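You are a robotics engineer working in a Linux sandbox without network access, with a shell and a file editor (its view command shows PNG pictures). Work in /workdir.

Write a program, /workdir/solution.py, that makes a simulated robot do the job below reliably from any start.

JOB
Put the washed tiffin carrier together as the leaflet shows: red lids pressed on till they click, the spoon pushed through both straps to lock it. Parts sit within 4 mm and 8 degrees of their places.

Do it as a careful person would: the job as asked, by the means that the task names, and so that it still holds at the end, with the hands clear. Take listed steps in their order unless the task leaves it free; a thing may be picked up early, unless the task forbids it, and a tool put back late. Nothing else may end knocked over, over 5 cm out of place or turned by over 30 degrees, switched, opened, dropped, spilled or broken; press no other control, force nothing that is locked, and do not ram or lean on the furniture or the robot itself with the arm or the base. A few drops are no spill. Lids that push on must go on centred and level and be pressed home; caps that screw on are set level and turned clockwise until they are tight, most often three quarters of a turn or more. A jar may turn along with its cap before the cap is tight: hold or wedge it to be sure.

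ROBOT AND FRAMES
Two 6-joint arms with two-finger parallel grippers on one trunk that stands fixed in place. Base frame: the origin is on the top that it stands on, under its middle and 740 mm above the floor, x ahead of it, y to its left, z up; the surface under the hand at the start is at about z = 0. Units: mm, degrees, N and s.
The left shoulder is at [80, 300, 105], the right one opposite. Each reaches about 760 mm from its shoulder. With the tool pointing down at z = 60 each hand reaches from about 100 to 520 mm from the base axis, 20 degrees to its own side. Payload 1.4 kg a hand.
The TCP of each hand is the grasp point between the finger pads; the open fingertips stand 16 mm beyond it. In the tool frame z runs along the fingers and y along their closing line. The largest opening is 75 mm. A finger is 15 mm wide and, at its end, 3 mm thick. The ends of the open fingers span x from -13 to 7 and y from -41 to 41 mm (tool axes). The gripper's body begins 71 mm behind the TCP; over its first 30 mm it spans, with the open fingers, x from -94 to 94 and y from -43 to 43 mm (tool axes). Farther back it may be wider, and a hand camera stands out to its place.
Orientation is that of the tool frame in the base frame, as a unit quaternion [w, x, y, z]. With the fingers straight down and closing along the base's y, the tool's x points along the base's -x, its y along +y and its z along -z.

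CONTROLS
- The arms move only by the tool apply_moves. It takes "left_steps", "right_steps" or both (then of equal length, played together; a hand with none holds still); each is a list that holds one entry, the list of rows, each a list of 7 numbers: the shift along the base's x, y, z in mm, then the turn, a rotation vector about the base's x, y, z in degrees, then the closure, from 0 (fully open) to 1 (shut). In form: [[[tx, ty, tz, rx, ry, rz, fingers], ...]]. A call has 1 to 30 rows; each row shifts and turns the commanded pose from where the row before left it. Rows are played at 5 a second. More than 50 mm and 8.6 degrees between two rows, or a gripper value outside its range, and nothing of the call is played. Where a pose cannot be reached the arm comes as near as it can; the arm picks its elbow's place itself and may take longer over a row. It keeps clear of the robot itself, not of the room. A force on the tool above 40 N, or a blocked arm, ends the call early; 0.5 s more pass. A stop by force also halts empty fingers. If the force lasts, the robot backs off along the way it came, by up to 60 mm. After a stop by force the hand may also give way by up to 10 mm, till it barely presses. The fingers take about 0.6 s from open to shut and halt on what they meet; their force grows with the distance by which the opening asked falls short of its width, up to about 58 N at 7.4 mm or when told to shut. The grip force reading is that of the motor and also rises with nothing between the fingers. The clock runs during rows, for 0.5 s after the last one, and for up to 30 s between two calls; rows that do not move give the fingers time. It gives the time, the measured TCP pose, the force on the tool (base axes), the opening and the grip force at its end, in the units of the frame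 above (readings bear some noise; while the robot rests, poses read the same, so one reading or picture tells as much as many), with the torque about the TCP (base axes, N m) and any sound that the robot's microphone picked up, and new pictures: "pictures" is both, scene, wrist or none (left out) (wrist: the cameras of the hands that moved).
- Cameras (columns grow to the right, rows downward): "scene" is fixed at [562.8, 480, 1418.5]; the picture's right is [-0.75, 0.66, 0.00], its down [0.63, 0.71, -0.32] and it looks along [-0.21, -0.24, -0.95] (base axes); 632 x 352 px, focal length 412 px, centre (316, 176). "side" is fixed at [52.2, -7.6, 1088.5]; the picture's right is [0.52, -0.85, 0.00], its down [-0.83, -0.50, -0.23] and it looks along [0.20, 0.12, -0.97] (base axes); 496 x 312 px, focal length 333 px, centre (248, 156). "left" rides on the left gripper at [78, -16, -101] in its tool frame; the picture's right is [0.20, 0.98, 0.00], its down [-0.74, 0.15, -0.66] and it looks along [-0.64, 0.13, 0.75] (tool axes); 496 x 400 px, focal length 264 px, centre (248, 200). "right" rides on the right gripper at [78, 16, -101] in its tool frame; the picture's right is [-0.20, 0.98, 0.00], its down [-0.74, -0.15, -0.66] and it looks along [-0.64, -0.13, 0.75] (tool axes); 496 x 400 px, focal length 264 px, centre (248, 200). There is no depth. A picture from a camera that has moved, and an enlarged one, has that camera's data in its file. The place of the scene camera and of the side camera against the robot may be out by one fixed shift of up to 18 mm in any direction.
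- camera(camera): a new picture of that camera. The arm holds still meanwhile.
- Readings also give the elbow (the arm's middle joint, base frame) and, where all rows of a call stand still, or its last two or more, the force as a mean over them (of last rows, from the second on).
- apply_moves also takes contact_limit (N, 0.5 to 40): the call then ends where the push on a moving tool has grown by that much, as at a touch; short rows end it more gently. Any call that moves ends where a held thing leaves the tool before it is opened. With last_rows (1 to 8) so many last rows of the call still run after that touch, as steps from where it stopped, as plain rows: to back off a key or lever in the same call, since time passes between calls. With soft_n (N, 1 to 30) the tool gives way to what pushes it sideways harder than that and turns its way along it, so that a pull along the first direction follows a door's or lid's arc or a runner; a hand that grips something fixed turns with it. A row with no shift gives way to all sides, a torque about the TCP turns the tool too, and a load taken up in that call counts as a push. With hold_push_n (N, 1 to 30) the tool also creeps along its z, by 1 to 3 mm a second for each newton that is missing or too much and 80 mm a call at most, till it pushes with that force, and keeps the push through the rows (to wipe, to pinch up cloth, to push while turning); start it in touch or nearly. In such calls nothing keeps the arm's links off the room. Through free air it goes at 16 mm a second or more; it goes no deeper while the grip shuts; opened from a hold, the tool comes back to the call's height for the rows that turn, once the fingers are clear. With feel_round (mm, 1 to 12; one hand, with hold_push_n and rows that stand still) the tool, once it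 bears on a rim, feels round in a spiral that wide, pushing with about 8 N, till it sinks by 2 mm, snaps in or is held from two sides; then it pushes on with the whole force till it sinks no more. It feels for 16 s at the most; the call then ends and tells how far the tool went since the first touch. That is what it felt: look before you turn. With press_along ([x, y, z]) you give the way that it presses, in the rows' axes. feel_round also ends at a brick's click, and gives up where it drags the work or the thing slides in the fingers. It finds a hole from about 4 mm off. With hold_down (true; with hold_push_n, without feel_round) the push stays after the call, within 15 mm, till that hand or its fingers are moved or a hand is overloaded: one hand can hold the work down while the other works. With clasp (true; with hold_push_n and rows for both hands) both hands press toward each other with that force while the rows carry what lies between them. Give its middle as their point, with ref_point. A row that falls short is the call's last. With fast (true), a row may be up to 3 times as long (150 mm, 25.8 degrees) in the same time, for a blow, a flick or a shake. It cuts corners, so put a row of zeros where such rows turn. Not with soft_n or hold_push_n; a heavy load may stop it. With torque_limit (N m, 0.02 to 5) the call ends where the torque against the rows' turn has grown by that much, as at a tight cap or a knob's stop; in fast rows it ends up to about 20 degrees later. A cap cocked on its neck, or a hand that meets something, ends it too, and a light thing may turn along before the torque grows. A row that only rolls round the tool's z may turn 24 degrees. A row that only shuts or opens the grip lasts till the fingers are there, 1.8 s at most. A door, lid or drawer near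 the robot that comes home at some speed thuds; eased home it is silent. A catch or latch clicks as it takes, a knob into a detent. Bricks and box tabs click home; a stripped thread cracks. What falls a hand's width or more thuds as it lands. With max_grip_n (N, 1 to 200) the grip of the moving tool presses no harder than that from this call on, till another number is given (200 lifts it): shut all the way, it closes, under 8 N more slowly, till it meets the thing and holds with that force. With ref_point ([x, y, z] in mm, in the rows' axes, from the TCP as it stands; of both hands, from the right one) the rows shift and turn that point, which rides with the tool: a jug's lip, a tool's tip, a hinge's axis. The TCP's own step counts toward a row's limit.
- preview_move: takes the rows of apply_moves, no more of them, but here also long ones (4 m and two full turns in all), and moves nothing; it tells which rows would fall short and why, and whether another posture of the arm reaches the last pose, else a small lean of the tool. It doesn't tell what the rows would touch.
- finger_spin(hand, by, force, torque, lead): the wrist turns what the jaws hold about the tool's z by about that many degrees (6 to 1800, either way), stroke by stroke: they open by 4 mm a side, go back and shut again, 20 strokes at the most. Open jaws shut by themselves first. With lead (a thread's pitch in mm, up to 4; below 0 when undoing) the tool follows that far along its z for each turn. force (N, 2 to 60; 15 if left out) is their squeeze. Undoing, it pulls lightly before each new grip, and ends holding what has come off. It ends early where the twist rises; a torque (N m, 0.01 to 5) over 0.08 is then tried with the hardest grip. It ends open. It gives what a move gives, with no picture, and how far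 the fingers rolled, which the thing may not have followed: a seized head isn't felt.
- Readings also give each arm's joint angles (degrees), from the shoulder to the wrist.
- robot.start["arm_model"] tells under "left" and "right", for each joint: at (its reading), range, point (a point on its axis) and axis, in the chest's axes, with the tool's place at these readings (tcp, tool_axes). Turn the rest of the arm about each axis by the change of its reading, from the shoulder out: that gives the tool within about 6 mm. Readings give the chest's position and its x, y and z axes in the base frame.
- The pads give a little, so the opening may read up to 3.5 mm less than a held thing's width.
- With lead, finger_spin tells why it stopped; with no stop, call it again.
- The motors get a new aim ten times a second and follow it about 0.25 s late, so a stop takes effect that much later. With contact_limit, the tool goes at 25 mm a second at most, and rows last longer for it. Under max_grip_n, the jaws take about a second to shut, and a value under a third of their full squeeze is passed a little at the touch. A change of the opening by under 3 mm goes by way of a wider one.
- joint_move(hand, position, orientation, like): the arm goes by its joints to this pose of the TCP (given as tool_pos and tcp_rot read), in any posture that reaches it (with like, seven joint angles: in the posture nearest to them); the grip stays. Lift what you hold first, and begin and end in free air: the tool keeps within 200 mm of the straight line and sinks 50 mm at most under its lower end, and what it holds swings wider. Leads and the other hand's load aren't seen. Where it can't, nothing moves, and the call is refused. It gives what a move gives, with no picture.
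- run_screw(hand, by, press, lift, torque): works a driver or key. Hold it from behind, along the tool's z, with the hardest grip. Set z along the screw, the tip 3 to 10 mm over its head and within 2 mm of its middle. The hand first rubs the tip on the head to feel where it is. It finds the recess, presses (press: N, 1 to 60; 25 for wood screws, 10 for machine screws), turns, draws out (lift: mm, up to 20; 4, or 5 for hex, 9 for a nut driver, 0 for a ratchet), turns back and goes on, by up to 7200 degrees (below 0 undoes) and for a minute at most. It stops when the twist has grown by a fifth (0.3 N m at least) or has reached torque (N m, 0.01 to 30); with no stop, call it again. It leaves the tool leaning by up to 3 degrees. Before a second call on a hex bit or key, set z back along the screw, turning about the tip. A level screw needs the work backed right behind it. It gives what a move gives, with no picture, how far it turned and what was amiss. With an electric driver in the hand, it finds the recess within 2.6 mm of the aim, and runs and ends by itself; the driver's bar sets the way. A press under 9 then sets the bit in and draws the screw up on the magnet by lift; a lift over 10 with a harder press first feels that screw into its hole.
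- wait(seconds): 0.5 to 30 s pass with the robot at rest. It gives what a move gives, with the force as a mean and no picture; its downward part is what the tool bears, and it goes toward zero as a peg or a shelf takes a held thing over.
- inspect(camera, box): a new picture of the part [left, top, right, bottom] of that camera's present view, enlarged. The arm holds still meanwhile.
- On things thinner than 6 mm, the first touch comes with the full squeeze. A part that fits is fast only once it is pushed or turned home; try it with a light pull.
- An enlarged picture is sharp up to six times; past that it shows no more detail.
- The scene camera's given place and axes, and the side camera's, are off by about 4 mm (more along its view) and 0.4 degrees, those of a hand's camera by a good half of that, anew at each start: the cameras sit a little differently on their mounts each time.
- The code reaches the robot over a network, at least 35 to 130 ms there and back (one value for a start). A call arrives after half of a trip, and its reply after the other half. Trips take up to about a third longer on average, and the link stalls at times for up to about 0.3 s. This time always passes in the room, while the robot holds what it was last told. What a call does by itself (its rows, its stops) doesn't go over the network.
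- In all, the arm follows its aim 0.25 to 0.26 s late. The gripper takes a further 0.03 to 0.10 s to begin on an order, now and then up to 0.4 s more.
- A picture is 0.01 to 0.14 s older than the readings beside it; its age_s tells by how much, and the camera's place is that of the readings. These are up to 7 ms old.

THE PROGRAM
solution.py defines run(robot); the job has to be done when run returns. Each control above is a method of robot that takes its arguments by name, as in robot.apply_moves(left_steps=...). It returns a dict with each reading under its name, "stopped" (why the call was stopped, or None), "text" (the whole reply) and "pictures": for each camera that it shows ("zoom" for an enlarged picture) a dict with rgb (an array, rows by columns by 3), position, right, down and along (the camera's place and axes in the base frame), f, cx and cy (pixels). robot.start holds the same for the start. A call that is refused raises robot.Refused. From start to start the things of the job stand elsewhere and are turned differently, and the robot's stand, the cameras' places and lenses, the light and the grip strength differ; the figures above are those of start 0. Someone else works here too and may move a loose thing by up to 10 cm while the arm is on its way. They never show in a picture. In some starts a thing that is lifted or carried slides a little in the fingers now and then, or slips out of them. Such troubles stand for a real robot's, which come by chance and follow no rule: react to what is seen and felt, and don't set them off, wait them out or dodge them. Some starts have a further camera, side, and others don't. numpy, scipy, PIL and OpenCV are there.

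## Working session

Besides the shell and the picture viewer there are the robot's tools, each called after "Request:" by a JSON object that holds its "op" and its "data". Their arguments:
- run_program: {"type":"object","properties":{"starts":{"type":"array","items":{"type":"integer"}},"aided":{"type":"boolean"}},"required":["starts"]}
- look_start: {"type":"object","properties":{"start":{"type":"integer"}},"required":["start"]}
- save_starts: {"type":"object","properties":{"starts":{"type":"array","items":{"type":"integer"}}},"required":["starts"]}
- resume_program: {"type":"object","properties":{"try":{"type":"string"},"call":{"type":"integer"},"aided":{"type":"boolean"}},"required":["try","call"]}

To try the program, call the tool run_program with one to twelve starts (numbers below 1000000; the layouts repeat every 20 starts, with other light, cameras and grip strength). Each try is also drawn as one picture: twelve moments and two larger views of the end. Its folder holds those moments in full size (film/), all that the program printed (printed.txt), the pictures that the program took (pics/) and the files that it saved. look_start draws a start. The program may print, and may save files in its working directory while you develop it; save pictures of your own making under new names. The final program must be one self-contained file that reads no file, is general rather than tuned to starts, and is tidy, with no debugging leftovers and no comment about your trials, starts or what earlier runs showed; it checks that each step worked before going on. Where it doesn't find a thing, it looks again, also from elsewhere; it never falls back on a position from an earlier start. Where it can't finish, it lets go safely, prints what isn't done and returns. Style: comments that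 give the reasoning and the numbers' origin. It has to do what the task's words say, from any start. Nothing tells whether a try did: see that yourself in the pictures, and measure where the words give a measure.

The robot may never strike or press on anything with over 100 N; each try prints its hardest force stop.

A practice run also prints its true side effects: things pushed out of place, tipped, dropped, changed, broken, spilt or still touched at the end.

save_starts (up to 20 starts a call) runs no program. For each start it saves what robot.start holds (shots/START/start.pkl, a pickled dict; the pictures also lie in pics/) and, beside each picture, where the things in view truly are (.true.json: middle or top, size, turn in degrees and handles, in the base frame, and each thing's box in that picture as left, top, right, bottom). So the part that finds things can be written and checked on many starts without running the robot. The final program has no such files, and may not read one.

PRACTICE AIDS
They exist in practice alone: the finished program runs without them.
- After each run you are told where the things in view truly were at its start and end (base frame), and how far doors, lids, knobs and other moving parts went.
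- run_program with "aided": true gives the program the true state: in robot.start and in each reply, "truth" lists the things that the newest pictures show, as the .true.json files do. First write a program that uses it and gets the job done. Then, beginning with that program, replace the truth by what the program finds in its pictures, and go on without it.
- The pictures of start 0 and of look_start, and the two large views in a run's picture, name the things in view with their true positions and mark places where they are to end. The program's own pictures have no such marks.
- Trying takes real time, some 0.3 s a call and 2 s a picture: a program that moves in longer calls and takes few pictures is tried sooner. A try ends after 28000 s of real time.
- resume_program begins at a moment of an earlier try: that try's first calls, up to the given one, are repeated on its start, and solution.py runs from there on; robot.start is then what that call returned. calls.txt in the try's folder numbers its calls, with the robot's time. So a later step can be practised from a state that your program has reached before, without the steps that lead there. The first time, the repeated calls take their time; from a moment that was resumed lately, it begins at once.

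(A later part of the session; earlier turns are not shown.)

```bash
cd /workdir && cat src/f_cell.py src/g_finding.py
```

```text
# ======================================================================================
# Moving and looking
# ======================================================================================

CLUTTER = 64.0  # a hand on its way stays above this level, in case a thing has been moved unseen
FIT_FLOOR = variances(0.15, 0.15, 0.15, 0.06, 0.06, 0.06)  # the shapes are no truer than this
SEEN = 0.62  # a part counts as seen if this share of its outline lies on edges
IN_VIEW = 0.3  # a picture that shows less of a part's outline can't tell that it has moved
PUSHED = variances(8, 8, 0, 0, 0, 8)  # how far a part may have been pushed along the table unseen


class Cell:
    """The robot and what it believes of the things around it."""

    def __init__(self, robot):
        self.robot, self.belief = robot, Belief()
        self.arms = [Arm(name, self.belief, robot.start) for name in SIDE]
        self.parts, self.trays, self.room, self.stand = [], [], None, stand_solids()
        self.lenses = {name: Picture(data) for name, data in robot.start["pictures"].items()}
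        self.heard, self.hazards = "", []
        for arm in self.arms:
            self.see_fingers(arm, self.lenses[arm.name])

    def other(self, arm):
        return self.arms[arm is self.arms[0]]

    def note(self, reply):
        for arm in self.arms:
            arm.note(reply)
        self.heard += f" {reply.get('heard') or ''}"

    # ---- what is in the way

    def solids(self, without=()):
        """The room and the parts, save those that ride on the given nodes."""
        room = [Placed(solid, thing.pose) for thing in [self.room, *self.trays] if thing for solid in thing.shape.solids]
        parts = [part.solid for part in self.parts if not any(part.rides_on(node) for node in without)]
        return self.stand + room + parts + self.hazards

    def reach(self, arm, opening, without=(), load=None, extra=(), alone=False):
        """`alone` plans as if the other arm were at rest."""
        solids = self.solids([arm.tool, *without]) + list(extra) + ([] if alone else self.other(arm).solids())
        return Reach(arm.side, arm.links.offsets, arm.links.mount, solids, opening, load, arm.shunned)

    def reach_on_the_way(self, arm, alone=False):
        load = None
        if arm.held:
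            load = np.column_stack([carry(arm.held.local, arm.held.kind.balls[:, :3]), arm.held.kind.balls[:, 3]])
        return self.reach(arm, max(arm.width, arm.opening), load=load, alone=alone)

    # ---- moving

    def play(self, arm, postures, **options):
        """Command these postures one after the other, a row each. Returns what went amiss, if anything did."""
        closure = float(np.clip(1 - arm.opening / WIDE_OPEN, 0, 1))
        # What a row asks beyond a joint's limit is dropped without a word, and the rows after it would be off.
        postures = np.clip(postures, JOINT_LOW + (0.3, 0.3, -4, 0.3, 0.3, 0.3), JOINT_HIGH - 0.3)
        tools = tool_pose(arm.side, np.array([arm.aim, *postures]))
        turns = rotation_vector(tools[1:, :3, :3] @ np.swapaxes(tools[:-1, :3, :3], 1, 2))
        rows = [[*step, closure] for step in np.hstack([np.diff(tools[:, :3, 3], axis=0), turns]).round(4).tolist()]
        for first in range(0, len(rows), 30):
            try:
                reply = self.robot.apply_moves(**{f"{arm.name}_steps": [rows[first:first + 30]]}, **options)
            except self.robot.Refused as refusal:
                raise Trouble(f"the robot refused a move: {refusal}")
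            self.note(reply)
            stopped = reply["stopped"] or next((key for key in reply if "out of reach" in key), None)
            amiss = stopped or next((key for key in reply if "leant on" in key), None)
            # After a stop the rows count from where the arm is.
            arm.aim = arm.joints if stopped else postures[:first + 30][-1]
            if stopped and arm.held:
                self.pause()  # if the part has slipped out, the fingers need a moment to show it
            if arm.held and not arm.held.kind.fills(arm.width):
                part, arm.held = arm.held, None
                self.belief.hand_over(part, None)
                raise Lost(part)
            if amiss:
                arm.shunned.append(arm.joints)
                return amiss

    def pause(self):
        self.note(self.robot.wait(seconds=0.5))

    def set_opening(self, arm, opening):
        arm.opening = min(opening, WIDE_OPEN)
        self.play(arm, [arm.aim, arm.aim])

    def travel(self, arm, goal):
        """Go to a posture by a free way."""
        if norm((goal - arm.joints) * MM_PER_DEGREE) < 15:
            return
        reach = self.reach_on_the_way(arm)
        reach.obstacles = Obstacles(reach.obstacles.solids + [Hull(corners((-2e3, 2e3), (-2e3, 2e3), (-9, CLUTTER - ROOMY)))])
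        way = reach.route(arm.joints, goal)
        if way is None:
            raise Trouble(f"no free way for the {arm.name} arm")
        postures, arm.sag = [], np.zeros(6)  # what the joints give is another in each posture
        for a, b in zip(way, way[1:]):
            # Rows stay well under 50 mm and 8.6 degrees, and are shorter where there is little room.
            # They are halved at either end, and a row of rest follows, lest the trailing arm cut the corner.
            joints = np.linspace(a, b, 11)
            pace = np.clip(reach.clearance(joints[1:-1]).mean() / ROOMY, 0.3, 0.8 if arm.held else 1.0)
            tools = tool_pose(arm.side, joints)
            steps = inverse(tools[:-1]) @ tools[1:]
            count = int(10 * max(norm(steps[:, :3, 3]).max() / 44, norm(rotation_vector(steps)).max() / 7.8) / pace) + 1
            shares = np.append(np.arange(count) + 0.5, [count, count]) / count
            postures += list(a + shares[:, None] * (b - a))
        ended = self.play(arm, postures)
        if ended:
            raise Trouble(f"the {arm.name} arm was stopped on its way: {ended}")
        # The rows are steps, so an error in the reckoning of the aim would stay. In free air the joints trail
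        # their aim by their friction, give or take 4 mm in all; the more is left over, the surer it is an error.
        excess = arm.aim - arm.joints - STICKING * np.clip(postures[-1] - postures[-min(len(postures), 4)], -1, 1)
        arm.aim = arm.aim - np.interp(arm.swing(excess), (4, 8), (0.25, 1)) * excess

    def rest(self, arm):
        posture = FOLDED if arm.held else REST
        if norm((arm.joints - posture) * MM_PER_DEGREE) > 60:
            self.travel(arm, posture)

    def glide(self, arm, tool, point=(0, 0, 0), slack=0.3, **options):
        """Make a short move toward a true pose of the tool, so that above all `point` gets to its place.

        The wrist's joints stick most, and each of their jerks throws the tool a millimetre off. So
        they stay as they are while they are right within `slack` degrees, and the three big joints
        make up for that. Each joint is aimed ahead by its friction; what is then left is taken for sag.
        """
        exact = arm.joints_to(tool)
        if joint_room(exact) < -4:
            raise Trouble(f"the {arm.name} arm can't reach that far")
        start = arm.joints
        moving = np.abs(exact - start) > [0, 0, 0, slack, slack, slack]
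        goal = np.where(moving, exact, start)
        places = carry(tool_pose(arm.side, np.vstack([exact, goal + np.eye(4, 6, -1)])), [point])[:, 0]
        goal[:3] += np.linalg.solve((places[2:] - places[1]).T, places[0] - places[1])
        ahead = np.clip((goal - start) * [0.25, 0.25, 0.25, 9, 9, 9], -STICKING, STICKING)
        step = step_between(*tool_pose(arm.side, np.array([start, goal])))
        count = int(max(norm(step[:3]) / 8, norm(step[3:]) / 4)) + 1
        ended = self.play(arm, list(np.linspace(start, goal, count + 1)[1:] + ahead + arm.sag), **options)
        if not ended and norm(arm.force) < 16:
            sag = arm.sag + 0.4 * moving * (goal - arm.joints)
            arm.sag = sag * MOST_SAG / max(arm.swing(sag), MOST_SAG)
        return ended

    def settle(self, arm, tool, tolerance, point=(0, 0, 0), slack=0.5, tries=6):
        """Glide till a point of the tool is within the tolerance of its place; its height counts half."""
        misses = []
        while True:
            shift, turn = arm.miss(tool, point)
            misses.append(norm(shift * (1, 1, 0.5)))
            if len(misses) > tries or (misses[-1] < tolerance and norm(turn) < 1.6 * slack):
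                break
            ended = self.glide(arm, tool, point, slack)
            if ended:
                raise Trouble(f"the {arm.name} hand was stopped: {ended}")
        if min(misses) > tolerance + 2:
            raise Trouble(f"the {arm.name} hand doesn't get to where it is sent")

    # ---- looking

    def snap(self, name, box=None):
        if box is None:
            return Picture(self.robot.camera(camera=name)["pictures"][name])
        return Picture(self.robot.inspect(camera=name, box=[int(side) for side in box])["pictures"]["zoom"])

    def photograph(self, arm, *parts, settled=False, focus=None):
        """A picture of these parts, or of what is near a focus, enlarged to about two pixels a millimetre."""
        if not settled:
            self.pause()
        lens, size = self.lenses[arm.name], np.array(self.lenses[arm.name].rgb.shape[1::-1])
        points = np.vstack([carry(part.pose, part.shape.points[::5]) for part in parts])
        if focus is not None:
            points = np.vstack([focus, points[norm(points - focus) < 125]])
        points = carry(inverse(arm.camera.pose), points)
        distance = max(points[:, 2].min(), 50)
        doubt = max(np.sqrt(np.trace(self.belief.doubt(part, arm.camera)[:3, :3])) for part in parts)
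        low, high = np.clip(bounds_of(lens.pixels(points), (12 + 2 * doubt) * lens.f / distance), 0, size)
        share = max(((high - low) / size).max(), lens.f / distance / 2.2)
        if share > 0.75:
            return self.snap(arm.name)
        corner = np.clip((low + high - share * size) / 2, 0, size * (1 - share))
        return self.snap(arm.name, [*corner, *(corner + share * size)])

    def blockers(self, camera, part):
        """The solids that may stand between a camera and a part, in the camera's axes."""
        solids = self.stand + [other.solid for other in self.parts if other is not part]
        if self.room and part is not self.room:
            solids.append(Placed(self.room.shape.solids[0], self.room.pose))  # the leaflet
        for arm in self.arms:
            solids += arm.fingers() + [Placed(RAIL, arm.tool.pose)] if camera.rides_on(arm.camera) else arm.solids()
        low, high = np.array([solid.bounds for solid in solids]).transpose(1, 0, 2)
        ends = carry(part.pose, bounds_of(part.shape.points))
        near = segment_gap((low + high) / 2, camera.place, ends.mean(axis=0)) < (norm(high - low) + norm(ends[1] - ends[0])) / 2
        back = inverse(camera.pose)
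        return [(solid, back) for solid, chosen in zip(solids, near) if chosen]

    def see_fingers(self, arm, picture):
        """The fingers' outline tells how the camera sits on its mount."""
        guess, doubt = self.belief.relative(arm.tool, arm.camera)[0], self.belief.doubt(arm.tool, arm.camera) + FIT_FLOOR
        fit = fit_pose(picture, finger_edges(arm.width, arm.side), guess, doubt)
        if fit and fit.support > 0.45:
            self.belief.learn(arm.tool, arm.camera, fit.in_camera, fit.information, doubt)

    def see(self, picture, camera, part, play=None, loose=None, enough=SEEN):
        """Fit a part in a picture and learn from it. Returns the fit, or None if the part isn't there.

        If it doesn't fit well where it should be, it (or `loose`, on which it rides) may have
        shifted by `play`, a covariance in that one's axes.
        """
        def holds(fit, support):
            return bool(fit) and fit.support >= support and fit.surprise < 30

        (guess, sway), blockers = self.belief.relative(part, camera), self.blockers(camera, part)
        doubt = self.belief.doubt(part, camera) + FIT_FLOOR
        fit = fit_pose(picture, part.shape, guess, doubt, blockers)
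        if play is not None and not (holds(fit, 0.85) and fit.surprise < 10) and self.in_view(picture, camera, part) > IN_VIEW:
            sway = sway[:, (loose or part).slot]
            more = doubt + sway @ play @ sway.T
            wider = fit_pose(picture, part.shape, guess, more, blockers)
            # With this much freedom an outline always finds more to lie on, so it has to fit clearly better.
            to_beat = fit.score + (0.15 if holds(fit, enough) else 0.09) if fit else 0.0
            if holds(wider, max(enough + 0.03, SEEN)) and wider.count >= 45 and wider.score > to_beat:
                self.belief.loosen(loose or part, play)
                fit, doubt = wider, more
        if not holds(fit, enough):
            return None
        self.belief.learn(part, camera, fit.in_camera, fit.information, doubt)
        part.confirmed = True
        return fit

    def viewpoints(self, arm, spot, distances=(210, 290, 400), slopes=(20, 35, 50, 65, 80), askance=False):
        """Free postures from which the hand's camera has a spot in view, just beyond the fingertips or beside what they hold."""
        tools = []
        for heading, slope, aside in itertools.product(range(0, 360, 20), slopes, (0, -24, 24) if arm.held or askance else [0]):
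            # The camera looks 41 degrees ahead of the fingers; they leave its view free up to 8 degrees short of that.
            turn = hand_turn(heading + aside, 69 - slope)
            sight = rotation((0, 0, heading)) @ rotation((0, slope, 0)) @ [1, 0, 0]
            tools += [shifted(turn, spot - distance * sight - (turn @ arm.camera.local)[:3, 3]) for distance in distances]
        reach = self.reach_on_the_way(arm)
        tools = np.array(tools)
        tools = tools[(tools[:, 2, 3] > CLUTTER + 25) & (reach.room(reach.joints(tools)) > 6)]
        joints = reach.joints(tools)
        return joints[reach.clearance(joints) > 26]

    def in_view(self, picture, camera, part):
        """The share of a part's outline that a picture should show."""
        in_camera = self.belief.relative(part, camera)[0]
        shown = Outline(picture, part.shape, in_camera, self.blockers(camera, part)).count
        return shown / max(len(part.shape.edges_seen_from(inverse(in_camera)[:3, 3])[0]), 1)

    def sights(self, arm, part, views):
        """For each posture: the share of a part that the hand's camera would see, and the camera's place in the part's axes."""
        shares, eyes, present = [], [], arm.joints
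        for joints in views:
            arm.links.set_joints(joints)
            shares.append(self.in_view(self.lenses[arm.name], arm.camera, part))
            eyes.append(carry(inverse(part.pose), arm.camera.place))
        arm.links.set_joints(present)
        return np.array(shares), np.reshape(eyes, (-1, 3))
< truncated lines 261-266 >
                                               for far in (50, 100, 160) for up in (-30, 0, 40)]))
        views = views[reach.room(views) > 2]
        views = np.vstack([views[reach.clearance(views) > 20], self.viewpoints(arm, carry(part.pose, (0, 0, part.kind.height / 2)))])
        views = views[np.argsort(norm((views - near) * MM_PER_DEGREE))[:60]]
        shares, eyes = self.sights(arm, part, views)
        worths = np.minimum(shares, 0.75) - norm((views - near) * MM_PER_DEGREE) / 3000 - norm(eyes) / 2000
        return views[[k for k in np.argsort(-worths) if shares[k] > 0.2]]

    def calibrate(self, arm, frame):
        """Look at the frame and what stands round it from very different postures."""
        views = self.viewpoints(arm, carry(frame.pose, (0, 0, 60)), (270, 350, 430))
        taken = [views[np.argmin(norm((views - np.median(views, axis=0)) * MM_PER_DEGREE))]]
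        # Should the frame have been moved since the survey, that mustn't be taken for an error of the cameras.
        self.belief.loosen(frame, variances(20, 20, 0, 0, 0, 10))
        sightings = 0
        for attempt in range(7):
            self.travel(arm, taken[-1])
            self.pause()
            picture = self.snap(arm.name)
            if self.see(picture, arm.camera, frame, PUSHED):
                sightings += 1
                for part in self.parts if sightings > 1 else ():
                    near = part.kind.radius and norm(part.place - arm.camera.place) < 450
                    if part is not frame and near and self.in_view(picture, arm.camera, part) > 0.7:
                        self.see(picture, arm.camera, part, PUSHED, enough=0.7)
            if sightings == 4 or attempt - sightings >= 2:
                break
            taken.append(views[np.argmax(norm(views[:, None] - taken).min(axis=1))])
        if sightings < 2:
            raise Lost(frame)

# A find must show some likeness to its kind; more if any small ring or straight edge resembles it.
LIKE = {POT: 0.72, SPOON: 0.78, HANDLE: 0.62}
# Large things are looked for first: a tin's well looks much like a pot, and so does a red lid.
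GROUPS = ((YELLOW_TRAY,), (CREAM_TRAY,), (FRAME, TWO_WELL_TIN, GROOVED_TIN, FLAT_LID, KNOB_LID),
          (POT_LID, LONG_DIVIDER, SHORT_DIVIDER, HANDLE), (POT, SPOON))
# Outward turns of an arm, times its bearings (upright, stretched up, folded), in which it may wait for a survey.
STANDBY = np.array([(-out, *bearing) for out in (0, 45, 90, -30)
                    for bearing in (REST[1:], (-10, 50, -30, 90, 90), (-10, 50, -30, 90, -90), FOLDED[1:])])
FIXTURES = {LONG_DIVIDER: HOLDER, SHORT_DIVIDER: HOLDER, SPOON: RESTS}


def far_or_near(in_camera):
    """The doubt of a thing's pose along the line of sight, from a camera whose height is off by about 12 mm."""
    sight = np.append(unit(inverse(in_camera)[:3, 3]), [0, 0, 0])
    return 12 ** 2 * np.outer(sight, sight)


class Finding(Cell):
    """The cell with its ways to find things of which it doesn't know where they are."""

    def __init__(self, robot):
        super().__init__(robot)
        # The fixed cameras may be out by a shift of up to 18 mm, and by 4 mm and 0.4 degrees more.
        self.posts = {name: self.belief.add(Node(None, lens.frame), 11, 11, 12, 0.4, 0.4, 0.4)
                      for name, lens in self.lenses.items() if name not in SIDE}
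        self.missing, self.mirages = [], []

    def floor_at(self, spots):
        """The level of the table or tray at these spots, and how far they are from a tray's rim."""
        inside = np.max([(tray.shape.bounds[1, :2] - np.abs(carry(inverse(tray.pose), spots)[..., :2])).min(axis=-1)
                         for tray in self.trays], axis=0)
        return TRAY_FLOOR * (inside > 0), np.abs(inside - 2) - 2

    def overlook(self, camera, pictures, area):
        """The plan view from a camera, and a node for the axes of that view."""
        for picture in pictures:
            picture.frame = camera.pose
        view = plan_view(pictures, area)
        return view, Node(camera, inverse(camera.pose) @ view.frame)

    def scan(self, name, spots):
        """A fixed camera's plan view of these spots, from pictures enlarged to nearly a pixel a millimetre."""
        lens, camera = self.snap(name), self.posts[name]
        seen, size = carry(inverse(camera.pose), spots), np.array([lens.width, lens.height])
        pixels, pictures = lens.pixels(seen), [lens]
        pixels = pixels[lens.inside(pixels, 0)]
        if len(pixels):
            tile = size * np.clip(lens.f / np.median(seen[:, 2]) / 0.9, 1 / 6, 1)
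            low, high = bounds_of(pixels, 8)
            counts = np.ceil((high - low) / tile / 0.95).astype(int)
            for step in np.ndindex(*counts):
                share = np.where(counts > 1, step / np.maximum(counts - 1, 1), 0.5)
                corner = np.clip(low + (high - low - tile) * share, 0, size - tile)
                if ((pixels > corner) & (pixels < corner + tile)).all(axis=1).mean() > 0.006:
                    pictures.append(self.snap(name, [*corner, *(corner + tile)]))
        return self.overlook(camera, pictures, bounds_of(spots[:, :2], 20))

    def judge(self, view, camera, kind, place):
        """Fit a thing of this kind near a place, if most of it would show."""
        part, back = Part(kind, None, place), inverse(view.frame)
        if self.in_view(view, camera, part) < 0.55:
            return None
        if kind.circle and kind.period:
            part.local = max((place @ upright(0, 0, 0, yaw) for yaw in range(0, kind.period, 6)),
                             key=lambda turned: Outline(view, kind.shape, back @ turned).lie(view, 2.5))
        doubt = variances(2.5, 2.5, 3 if kind is SPOON else 1, 0.4, 0.4, 3 if kind.period else 0.1) + far_or_near(back @ part.pose)
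        return fit_pose(view, kind.shape, back @ part.pose, doubt, self.blockers(camera, part), 600)

    def detect(self, view, camera, kinds):
        """The best finds of these kinds (each as often as it is listed), as kinds and fits.

        Two things can't stand in one place, so the better of two such finds rules the other out.
        """
        standing = [(part.kind, part.pose) for part in (self.parts if self.room else self.trays) if part.parent is None and part.kind.radius]
        finds = []
        for kind in dict.fromkeys(kinds):
            own, fits = view.only(kind.colour), []
            for place in likely_places(own, kind, TRAY_FLOOR / 2 + (kind is SPOON) * SPOON_REST):
                if self.room:
                    place[2, 3] += self.floor_at(place[:3, 3])[0] - TRAY_FLOOR / 2
                walled = self.room and (self.room.solid.distance(carry(place, [30 * UP]))[0] < 10
                                        or (inverse(self.room.pose) @ place)[0, 3] < TABLE_EDGE + 20)
                refuted = any(other is kind and norm(place[:2, 3] - at.place[:2]) < 20 for other, at in self.mirages)
                if len(fits) < kinds.count(kind) + (11 if kind.circle else 6) and not (
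                        walled or refuted or any(overlap(kind, place, *other) for other in standing)):
                    fits += filter(None, [self.judge(own, camera, kind, place)])
            # Each feature has to show: but for its bowl, the spoon looks like any straight rim.
            finds += [(kind, fit) for fit in fits if fit.likeness > LIKE.get(kind, 0.56)
                      and all((fit.labels == label).sum() >= 20 for label in set(kind.plan_labels))]
        wanted, result = list(kinds), []
        for kind, fit in sorted(finds, key=lambda find: -find[1].likeness):
            if kind in wanted and not any(overlap(kind, view.frame @ fit.in_camera, *other) for other in standing):
                wanted.remove(kind)
                standing.append((kind, view.frame @ fit.in_camera))
                result.append((kind, fit))
        return result

    def enter_find(self, part, camera, fit):
        """Believe a part to stand on the table where a fit has it."""
        place = camera.pose @ fit.in_camera
        floor = self.floor_at(place[:3, 3])[0] if self.room else 0.0
        on_rests = part.kind is SPOON
        self.belief.reset(part, None, upright(*place[:2, 3], floor + on_rests * SPOON_REST, yaw_of(place)),
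                          100, 100, 5 if on_rests else 0.2, 0.1, 0.1, 30 if part.kind.period else 0.1)
        # Such a small picture tells the direction well, but the distance hardly at all.
        noise = variances(1, 1, 1, 2, 2, 1) + 4 * far_or_near(fit.in_camera)
        self.belief.assume(part, camera, fit.in_camera, np.linalg.solve(np.eye(6) + fit.information @ noise, fit.information))

    def take_in(self, view, camera):
        """Look for the missing parts in a plan view; the trays first, since they tell where the room is."""
        for group in GROUPS:
            kinds = [part.kind for part in self.missing if part.kind in group]
            for kind, fit in self.detect(view, camera, kinds) if self.room or group in GROUPS[:2] else ():
                part = next(part for part in self.missing if part.kind is kind)
                self.enter_find(part, camera, fit)
                self.missing.remove(part)
                self.hazards = [] if kind is FRAME else self.hazards
                self.parts += [other for other in self.everything if other.rides_on(part) and self.room]
                self.trays += [part] * (not self.room)
                view.frame = camera.pose
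                say("found", kind.name, part.place.round(), round(yaw_of(part.pose)), round(fit.likeness, 2))
            if len(self.trays) == 2 and not self.room:
                yellow, cream = self.trays
                yaw = np.mean([wrapped(yaw_of(tray.pose), 90) for tray in self.trays])
                corner = upright(*(yellow.place + cream.place) / 2, yaw) @ pose(-BETWEEN_TRAYS)
                self.room = Part(ROOM, yellow, inverse(yellow.pose) @ corner)

    def stand_by(self, camera, spots, weights):
        """Take the arms to where they hide least of these spots from a camera. Returns which spots show."""
        shown = np.ones(len(spots), bool)
        for arm in self.arms:
            # A held part stays low. Turning outward has to wait till the walls are known.
            postures = STANDBY[3::4] if arm.held else STANDBY if self.room else STANDBY[:4]
            postures = postures[self.reach_on_the_way(arm).clearance(postures) > ROOMY]
            present, hidden = arm.joints, []
            for joints in (*postures, present):
                arm.links.set_joints(joints)
                hidden.append(Shape(*arm.solids()).hides(spots, camera.place))
            costs = np.array(hidden) @ weights + norm((np.vstack([postures, present]) - present) * MM_PER_DEGREE) / 500
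            best = int(np.argmin(costs))
            if best < len(postures):
                self.travel(arm, postures[best])
            shown &= ~hidden[best]
        return shown

    def sweep(self, spot):
        """Look round a spot with the hand camera that gets the best view from above."""
        for arm in sorted(self.arms, key=lambda arm: (bool(arm.held), -arm.side * spot[1])):
            self.rest(self.other(arm))
            views = self.viewpoints(arm, spot, (260, 330, 400), (50, 65, 80))
            if len(views):
                heights = (tool_pose(arm.side, views) @ arm.camera.local)[:, 2, 3]
                self.travel(arm, views[np.argmax(np.minimum(heights, 300) - norm((views - arm.joints) * MM_PER_DEGREE) / 10)])
                self.pause()
                return self.take_in(*self.overlook(arm.camera, [self.snap(arm.name)] * 2, bounds_of(spot[None, :2], 200)))

    def search(self, near=None, hands=True):
        """Search for the missing parts on the whole table, or round a place.

        Each fixed camera looks twice, the second time at what the arms hid. Then the hands' cameras look.
        """
        spots = np.array([(x, y, 20.0) for x in np.arange(*TABLE[:, 0], 20) for y in np.arange(*TABLE[:, 1], 20)])
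        if near is not None:
            spots = spots[norm((spots - near)[:, :2]) < 200]
        likely = np.exp(-(norm((spots - ((330, 0, 0) if near is None else near))[:, :2]) / (520 if near is None else 130)) ** 4)
        for name, camera in self.posts.items():
            weights = likely
            for _ in range(3 if near is None else 2):
                if self.missing and weights.max() > 0.3:
                    weights = np.where(self.stand_by(camera, spots, weights), 0.1 * weights, weights)
                    self.take_in(*self.scan(name, spots))
        if hands and self.room:
            likely = likely * (self.room.solid.distance(spots) > 15)
            while self.missing and likely.max() > 0.5:
                spot = spots[np.argmax(likely)]
                likely = likely * (norm(spots - spot) > (150 if near is None else 95))
                self.sweep(spot)

    def survey(self, kinds):
        """Find the room and all the things in it."""
        self.missing = [self.belief.add(Part(kind, None, np.eye(4)), *np.zeros(6)) for kind in kinds]
        self.everything = self.missing + [self.belief.add(Part(FIXTURES[part.kind], part, np.eye(4)), *np.zeros(6))
                                          for part in self.missing if part.kind in FIXTURES]
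        for arm in self.arms:
            self.rest(arm)
        self.search(hands=False)
        if not self.room:
            raise Trouble("the trays aren't seen")

    def leave_fixtures(self, part):
        for other in self.everything:
            if other.parent is part and other.kind in FIXTURES.values():
                self.belief.hand_over(other, None)

    def refind(self, part):
        """Search for a part that isn't where it was believed to be; what stands on it has gone with it."""
        for arm in self.arms:
            self.rest(arm)
        self.leave_fixtures(part)
        self.belief.hand_over(part, None)
        if not part.confirmed:
            self.mirages.append((part.kind, Node(self.room, inverse(self.room.pose) @ part.pose)))
        if part.kind is FRAME:  # it is tall, and may be anywhere within 10 cm
            self.hazards = [Placed(Hull(corners((-150, 150), (-150, 150), (0, STRAP_TOP))), upright(*part.place))]
        self.parts = [other for other in self.parts if not other.rides_on(part)]
        self.missing.append(part)
        self.search(part.place)

    def known(self, kind):
        """The parts of a kind that stand on the table, after a search if none is known."""
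        for attempt in range(3):
            parts = [part for part in self.parts if part.kind is kind and part.parent is None]
            if parts:
                return parts
            if attempt:
                self.mirages = []  # a close look may have been wrong to rule a place out
            if attempt < 2:
                self.search()
        raise Missing(f"the {kind.name} isn't found")
```

```bash
cd /workdir && sed -n 1,330p src/h_handling.py
```

```text
# ======================================================================================
# Picking parts up and setting them down
# ======================================================================================

HOVER = 60.0  # from this far above a part, the hand's camera sees all of it
SPARE, LET_GO = 14.0, 6.0  # the opening beyond a part's width, to take it and to leave it
GUARD = 25.0  # N; ends a move at a touch, and is more than the joints' friction shows
BORNE = 6.0  # N; with this much more force a part is known to rest on something
# How far a part may have shifted unseen: in its own axes, in the stack or as it was let go ...
JOSTLED, BRUSHED = variances(0.4, 0.4, 0, 0, 0, 0.4), variances(4, 4, 0, 0, 0, 4)
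ASKEW = variances(4, 4, 4, 7, 7, 7)
# ... and in the tool's axes, as the pads closed on it or as it slid between them.
PINCHED, SLID = variances(1.5, 1.5, 0.5, 1, 1.5, 3), variances(4, 0.5, 4, 1.5, 7, 3)
CREPT = variances(0.1, 0, 0.1, 0, 0.2, 0)


def levelled(frame):
    return upright(*frame[:3, 3], yaw_of(frame))


def in_hand(play, part):
    """A play that is given in the tool's axes, in those of the held part."""
    return passed_down(part.local) @ play @ passed_down(part.local).T


def shortfall(eases, enough):
    """By how much each ease is less than enough, or than the best one where none is enough."""
    return np.maximum(np.clip(eases.max(), -20, enough) - eases, 0)


def spaced(start, end, stride):
    """From start to end in equal steps no longer than the stride, without the start."""
    return np.linspace(start, end, int(np.ceil(abs(end - start) / stride)) + 1)[1:]


class Seat:
    """The place of a part: at `offset` in the axes of `base`, and turned by `yaw` against `guide`.

    The part comes in from `rise` away. At the distances in `gates` it enters something tight,
    with `room` to either side; up to the first of them it keeps `swerve` aside. It is let go
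    `early` before its place, or pressed till it clicks. A way in is a turn of the part and a
    lean that it may start with, where the arm's reach ends.
    """

    axis = UP  # against the way in, in the part's axes
    leans = (0,)
    tips = np.zeros((1, 3))  # the points of the part that have to pass a gate
    focus = None  # the spot that the free hand's camera has to watch, if any
    attempts, depth = 10, 4.5  # how often it is tried at each gate, and how far beyond that
    play = ASKEW  # how far off its place the part is looked for, once it is let go

    def __init__(self, kind, base, offset, gates, room, rise=HOVER, guide=None, yaw=0.0, early=0.0, swerve=0.0):
        self.kind, self.base, self.offset, self.guide, self.yaw = kind, base, offset, guide or base, yaw
        self.gates, self.room, self.rise, self.early, self.swerve = gates, room, rise, early, swerve
        self.clicks = kind is POT_LID
        self.ways = list(itertools.product(self.turns(), self.leans))
        self.choice, self.ease = 0, 0.0  # the chosen way
        self.part, self.hold, self.rated_hold = None, None, None  # the part, and its pose in the tool's axes
        self.drag = 2.0  # N; what the joints' friction shows as while the part goes in freely
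        self.slack = 0.5 if room > 1.5 or self.clicks else 0.3  # degrees by which the wrist may be off

    def turns(self):
        return self.kind.turns

    @property
    def way(self):
        return self.ways[self.choice]

    @property
    def pose(self):
        return upright(*carry(levelled(self.base.pose), self.offset), yaw_of(self.guide.pose) + self.yaw)

    @property
    def back(self):
        return (self.pose @ self.way[0])[:3, :3] @ self.axis

    def on_way(self, way, distance):
        """The part's pose at a distance along a way, in the seat's axes."""
        turn, lean = way
        before = distance - self.gates[0]
        lean *= np.interp(before, (6, self.rise - self.gates[0]), (0, 1))
        return shifted(turn @ pose(turn=(0, lean, 0)), (0, self.swerve * (before > 4), distance))

    def all_ways(self):
        """The part's poses along each way, and what each way costs."""
        distances = np.linspace(self.early, self.rise, max(3, int(self.rise / 20) + 1))
        poses = self.pose @ np.array([[self.on_way(way, distance) for distance in distances] for way in self.ways])
        return poses, np.array([abs(lean) / 5 for _, lean in self.ways])

    def tool(self, distance, aside=np.eye(4)):
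        """The tool's pose that has the held part this far from its place."""
        return self.pose @ self.on_way(self.way, distance) @ aside @ inverse(self.hold)

    def point(self, distance):
        """The point of the held part that matters most there, in the tool's axes."""
        return self.hold[:3, 3]

    def next_trial(self, failures):
        """If a part catches again and again, the pictures are a little off: it feels round in a spiral.

        The arm's own scatter of 0.6 mm does most of that where there is little room.
        """
        angle, radius = np.radians(137.5 * failures), 0.8 * (self.room - 0.35) * np.sqrt(failures - 1)
        return pose(radius * np.array([np.cos(angle), np.sin(angle)]) @ np.linalg.svd([self.axis])[2][1:])

    def shows_slips(self, own_camera):
        """Whether a picture can be trusted if it has the part elsewhere in the hand than believed.

        Down in its tin, a pot's rim is easily taken for the tin's.
        """
        return self.kind is not POT or self.misfit()[0] > 30

    def left_to_watcher(self):
        """The doubt about the holding hand's pose that only the free hand's camera can remove."""
        return np.zeros((6, 6))

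    def is_snagged(self):
        return False

    def off(self):
        """The part's pose in the axes that it has in its place."""
        home = inverse(levelled(self.base.pose)) @ self.pose @ self.on_way(self.way, 0)
        return inverse(self.base.pose @ home) @ self.part.pose

    def misfit(self):
        """How far the part is from its place: along the way in, aside of it, in lean and in turn."""
        off = self.off()
        turn = abs(wrapped(yaw_of(off), self.kind.period)) if self.kind.period else 0.0
        return (carry(off, self.tips) @ self.axis).max(), norm(np.cross(off[:3, 3], self.axis)), lean_of(off), turn

    def is_filled(self):
        """Within the job's 4 mm and 8 degrees, less what the pictures may be off by."""
        along, aside, lean, turn = self.misfit()
        return abs(along) < 2.5 and aside < max(3.3, self.room) and lean < 4 and turn < 6


class Tier(Seat):
    """The place of a tin or of the top lid, which comes down between the straps with 5 mm to either side."""

    def tool(self, distance, aside=np.eye(4)):
        """It keeps to their middle at first, since the tier below may sit 3 mm off that."""
        middle = (self.guide.place - self.pose[:3, 3]) * (1, 1, 0)
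        return shifted(super().tool(distance, aside), middle * np.interp(distance, (10, 25), (0, 1)))

    def is_snagged(self):
        """On a strap's top it tips in the fingers, and a prong on the wrong side of a strap holds it aside."""
        along, aside, lean, turn = self.misfit()
        return along < self.rise - 6 and max(lean, turn, aside * (along < 10)) > 5


class Grooves(Seat):
    """A divider's place. Once it is well into its grooves it is let go, and slides home by itself."""

    # An end that stays on top is hardly felt, as the divider turns in the fingers; only a deep try shows it.
    leans, attempts, depth = (0, -10, 10), 16, 6.0
    play = variances(2, 1, 5, 1, 6, 1)  # the grooves keep it upright, but an end may have stayed up

    @property
    def tips(self):
        return self.kind.shape.bounds * (1, 0, 0)

    @property
    def focus(self):
        return self.pose[:3, 3] + DIVIDER_HEIGHT * UP


class Windows(Seat):
    """The spoon's place. It comes in level from either side, and may start a little rolled."""

    axis, leans, play = np.array([1.0, 0, 0]), (0, -7, 7), None
    depth = 8.0  # where its tip catches, the wrist gives by 3 mm; and its length is seen only to 2 mm
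    HOME = 12.3  # as in the leaflet: the tip stands out by 20 mm, and the bowl stops just short of the strap

    @property
    def focus(self):
        return carry(self.pose @ self.way[0], (35, 0, 0))

    def turns(self):
        return FRAME.turns

    def on_way(self, way, distance):
        """It goes through the middle of the windows, and in the end lies on their sills."""
        turn, roll = way
        lift = (WINDOW_HIGH - WINDOW_LOW - SHAFT) / 2 * (distance > 0)
        return turn @ pose((self.HOME + distance, 0, lift), (roll * distance / self.rise, 0, 0))

    def point(self, distance):
        """The tip; once that is through the first window, midway between the two."""
        return carry(self.hold, (SPOON_TIP + max(self.gates[0] - distance, 0) / 2, 0, 0))

    def shows_slips(self, own_camera):
        """Too little of the shiny shaft shows from the side, or between the straps; and there they guide it."""
        return own_camera and self.misfit()[0] > self.gates[0] - 10

    def left_to_watcher(self):
        """The holding hand's camera looks along the spoon. How far in it is shows once the watcher sees the bowl."""
        along = np.append(self.hold[:3, 0], np.zeros(3)) * 0.8 * (self.misfit()[0] < 90)
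        return np.outer(along, along)

    def next_trial(self, failures):
        """The tip feels round, while the shaft stays put where it will pass the first window."""
        tip, span = super().next_trial(failures)[:3, 3], STRAP_IN + STRAP_OUT
        pivot = pose((SPOON_TIP + span, 0, 0))
        return pivot @ pose(turn=np.degrees(np.cross(tip, self.axis) / span)) @ inverse(pivot)


class Handling(Finding):
    """The cell with its ways to take and leave parts."""

    watcher = None  # the free arm, while its camera looks on

    # ---- rating grips

    def rate(self, arm, ways, grips, opening, without=()):
        """For each way of a part and each grip, the ease with which an arm follows."""
        tools = ways[:, None] @ grips[:, None]
        return self.reach(arm, opening, without, alone=True).ease(tools.reshape(-1, *tools.shape[2:])).reshape(tools.shape[:2])

    def rate_pick(self, arm, part, at=None):
        """Ease for each turn and grip.

        The fingertips may come close to the floor, so they are rated a little higher. But as they
        shut they mustn't catch anything else, such as a tray's rim or a tin's wall.
        """
        kind = part.kind
        turned = levelled(part.pose if at is None else at) @ kind.turns
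        ways = np.stack([shifted(turned, height * UP) for height in np.linspace(5, HOVER, 3)], axis=1)
        swept = [corner + (0, side * y, 0) for corner in FINGER_END for side in BOTH
                 for y in np.arange(kind.thinnest / 2, (kind.width + SPARE) / 2 + 4, 2)]
        swept = carry((turned[:, None] @ kind.grips).reshape(-1, 4, 4), swept)
        caught = Obstacles(self.solids([part])).clearance(swept, np.zeros(swept.shape[1])) < 0.8
        return self.rate(arm, ways, kind.grips, kind.width + SPARE, [part]) - 10 * caught.reshape(len(turned), -1)

    def rate_seat(self, arm, seat, grips, without=()):
        """Ease for each way and grip."""
        ways, costs = seat.all_ways()
        return self.rate(arm, ways, grips, seat.kind.width + LET_GO, without) - costs[:, None]

    # ---- checking

    def shows(self, arm, part):
        return self.in_view(self.lenses[arm.name], arm.camera, part) > IN_VIEW

    def look(self, arm, part, play, loose=None):
        return self.see(self.photograph(arm, part), arm.camera, part, play, loose)

    def look_at_stack(self, arm, picture, base, play, but=None):
        """Update what a picture shows of a stack's top, and of a part in it. Tells if any of that was seen.

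        What shows most is asked first whether the stack has shifted. The frame is asked last, since
        any upright lines pass for its straps.
        """
        footing, seen = base.footing, False
        tops = sorted((part for part in self.parts if part.kind.radius and part.rides_on(footing) and part is not but),
                      key=lambda part: -part.place[2])[:3]
        shares = {part: self.in_view(picture, arm.camera, part) for part in (*tops, *base.lineage[:2], footing)}
        for part in sorted(shares, key=lambda part: (part is footing, -shares[part] * len(part.shape.points))):
            play = None if seen and part is footing else play
            if shares[part] > IN_VIEW / 2 and self.see(picture, arm.camera, part, play, footing, SEEN - 0.1 * seen):
                seen, play = True, None if part.kind.period else play
        return seen

    def look_over(self, arm, top, near):
        """Make sure where a part or a stack stands. A tilted hand's camera doesn't see what is right below it."""
        looked = False
        for looker, posture in ((arm, near), (self.other(arm), REST)):
            self.rest(self.other(looker))
            for view in self.views_of(looker, top, posture)[:9:4]:
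                self.travel(looker, view)
                if self.look_at_stack(looker, self.photograph(looker, *top.lineage), top, PUSHED):
                    return self.rest(self.other(arm))
                looked = True
        if looked:
            raise Lost(top.footing)

    def look_at_held(self, picture, looker, part, slips=True):
        """The grip's width tells that the part is there, so a poorer fit will do."""
        return self.see(picture, looker.camera, part, in_hand(SLID, part) if slips else None, enough=SEEN - 0.1)

    def look_at_seat(self, arm, seat):
        """Update the part and what it goes onto. Seen in one picture, the two share that camera's errors."""
        part, stack = seat.part, [] if seat.base is self.room else [seat.base]
        seen = expected = False
        self.belief.loosen(part, in_hand(CREPT, part))
        for looker in filter(None, (arm, self.watcher)):
            picture = self.photograph(looker, part, *stack, settled=looker is not arm, focus=seat.focus)
            if stack and looker is self.watcher:
                self.look_at_stack(looker, picture, seat.base, BRUSHED)
                self.belief.loosen(arm.tool, seat.left_to_watcher())
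            if self.in_view(picture, looker.camera, part) > IN_VIEW / 2:
                seen |= bool(self.look_at_held(picture, looker, part, seat.shows_slips(looker is arm)))
                expected |= self.shows(looker, part)
            if stack and looker is arm:
                self.look_at_stack(looker, picture, seat.base, BRUSHED)
        if stack and expected and not seen:  # onto the table it can also be set by feel
            raise Trouble(f"the {part.kind.name} isn't seen in the hand")
        if seat.is_snagged():
            raise Trouble(f"the {part.kind.name} has caught on a strap")
        self.follow_hold(arm, seat)

    def watch_post(self, arm, seat):
        """The posture from which the free hand's camera best sees the held part's side as it goes in, if there is one."""
        watcher, present = self.other(arm), arm.joints
        views = self.viewpoints(watcher, seat.focus, (200, 250, 320, 400), (10, 25, 40, 50, 60), askance=True)
        for distance in (seat.rise, *seat.gates, seat.early):
            arm.links.set_joints(arm.joints_to(seat.tool(distance)))
            views = views[self.reach_on_the_way(watcher).clearance(views) > ROOMY]
        worths = np.zeros(len(views))
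        for distance in (seat.gates[0], seat.early):
            arm.links.set_joints(arm.joints_to(seat.tool(distance)))
            shares, eyes = self.sights(watcher, seat.part, views)
            worths += shares * np.abs(unit(eyes)[:, 1]) - norm(eyes) / 2000
        arm.links.set_joints(present)
        say("watch", len(views), worths.max(initial=-9))
        return views[np.argmax(worths)] if worths.max(initial=0) > 0.12 else None

    # ---- taking

    def withdraw(self, arm, height):
        """Rise straight up, as far toward this height above the present place as the arm reaches."""
        here = arm.tool.pose
        heights = np.arange(0, height + 5, 5.0)
        within = joint_room(arm.joints_to(np.array([shifted(here, h * UP) for h in heights]))) > 1
        for step in spaced(0, heights[max(np.argmin(np.append(within, False)) - 1, 0)], 35):
            ended = self.glide(arm, shifted(here, step * UP))
            if ended:
                raise Trouble(f"the {arm.name} hand was stopped as it rose: {ended}")

    def back_out(self, arm, seat):
```

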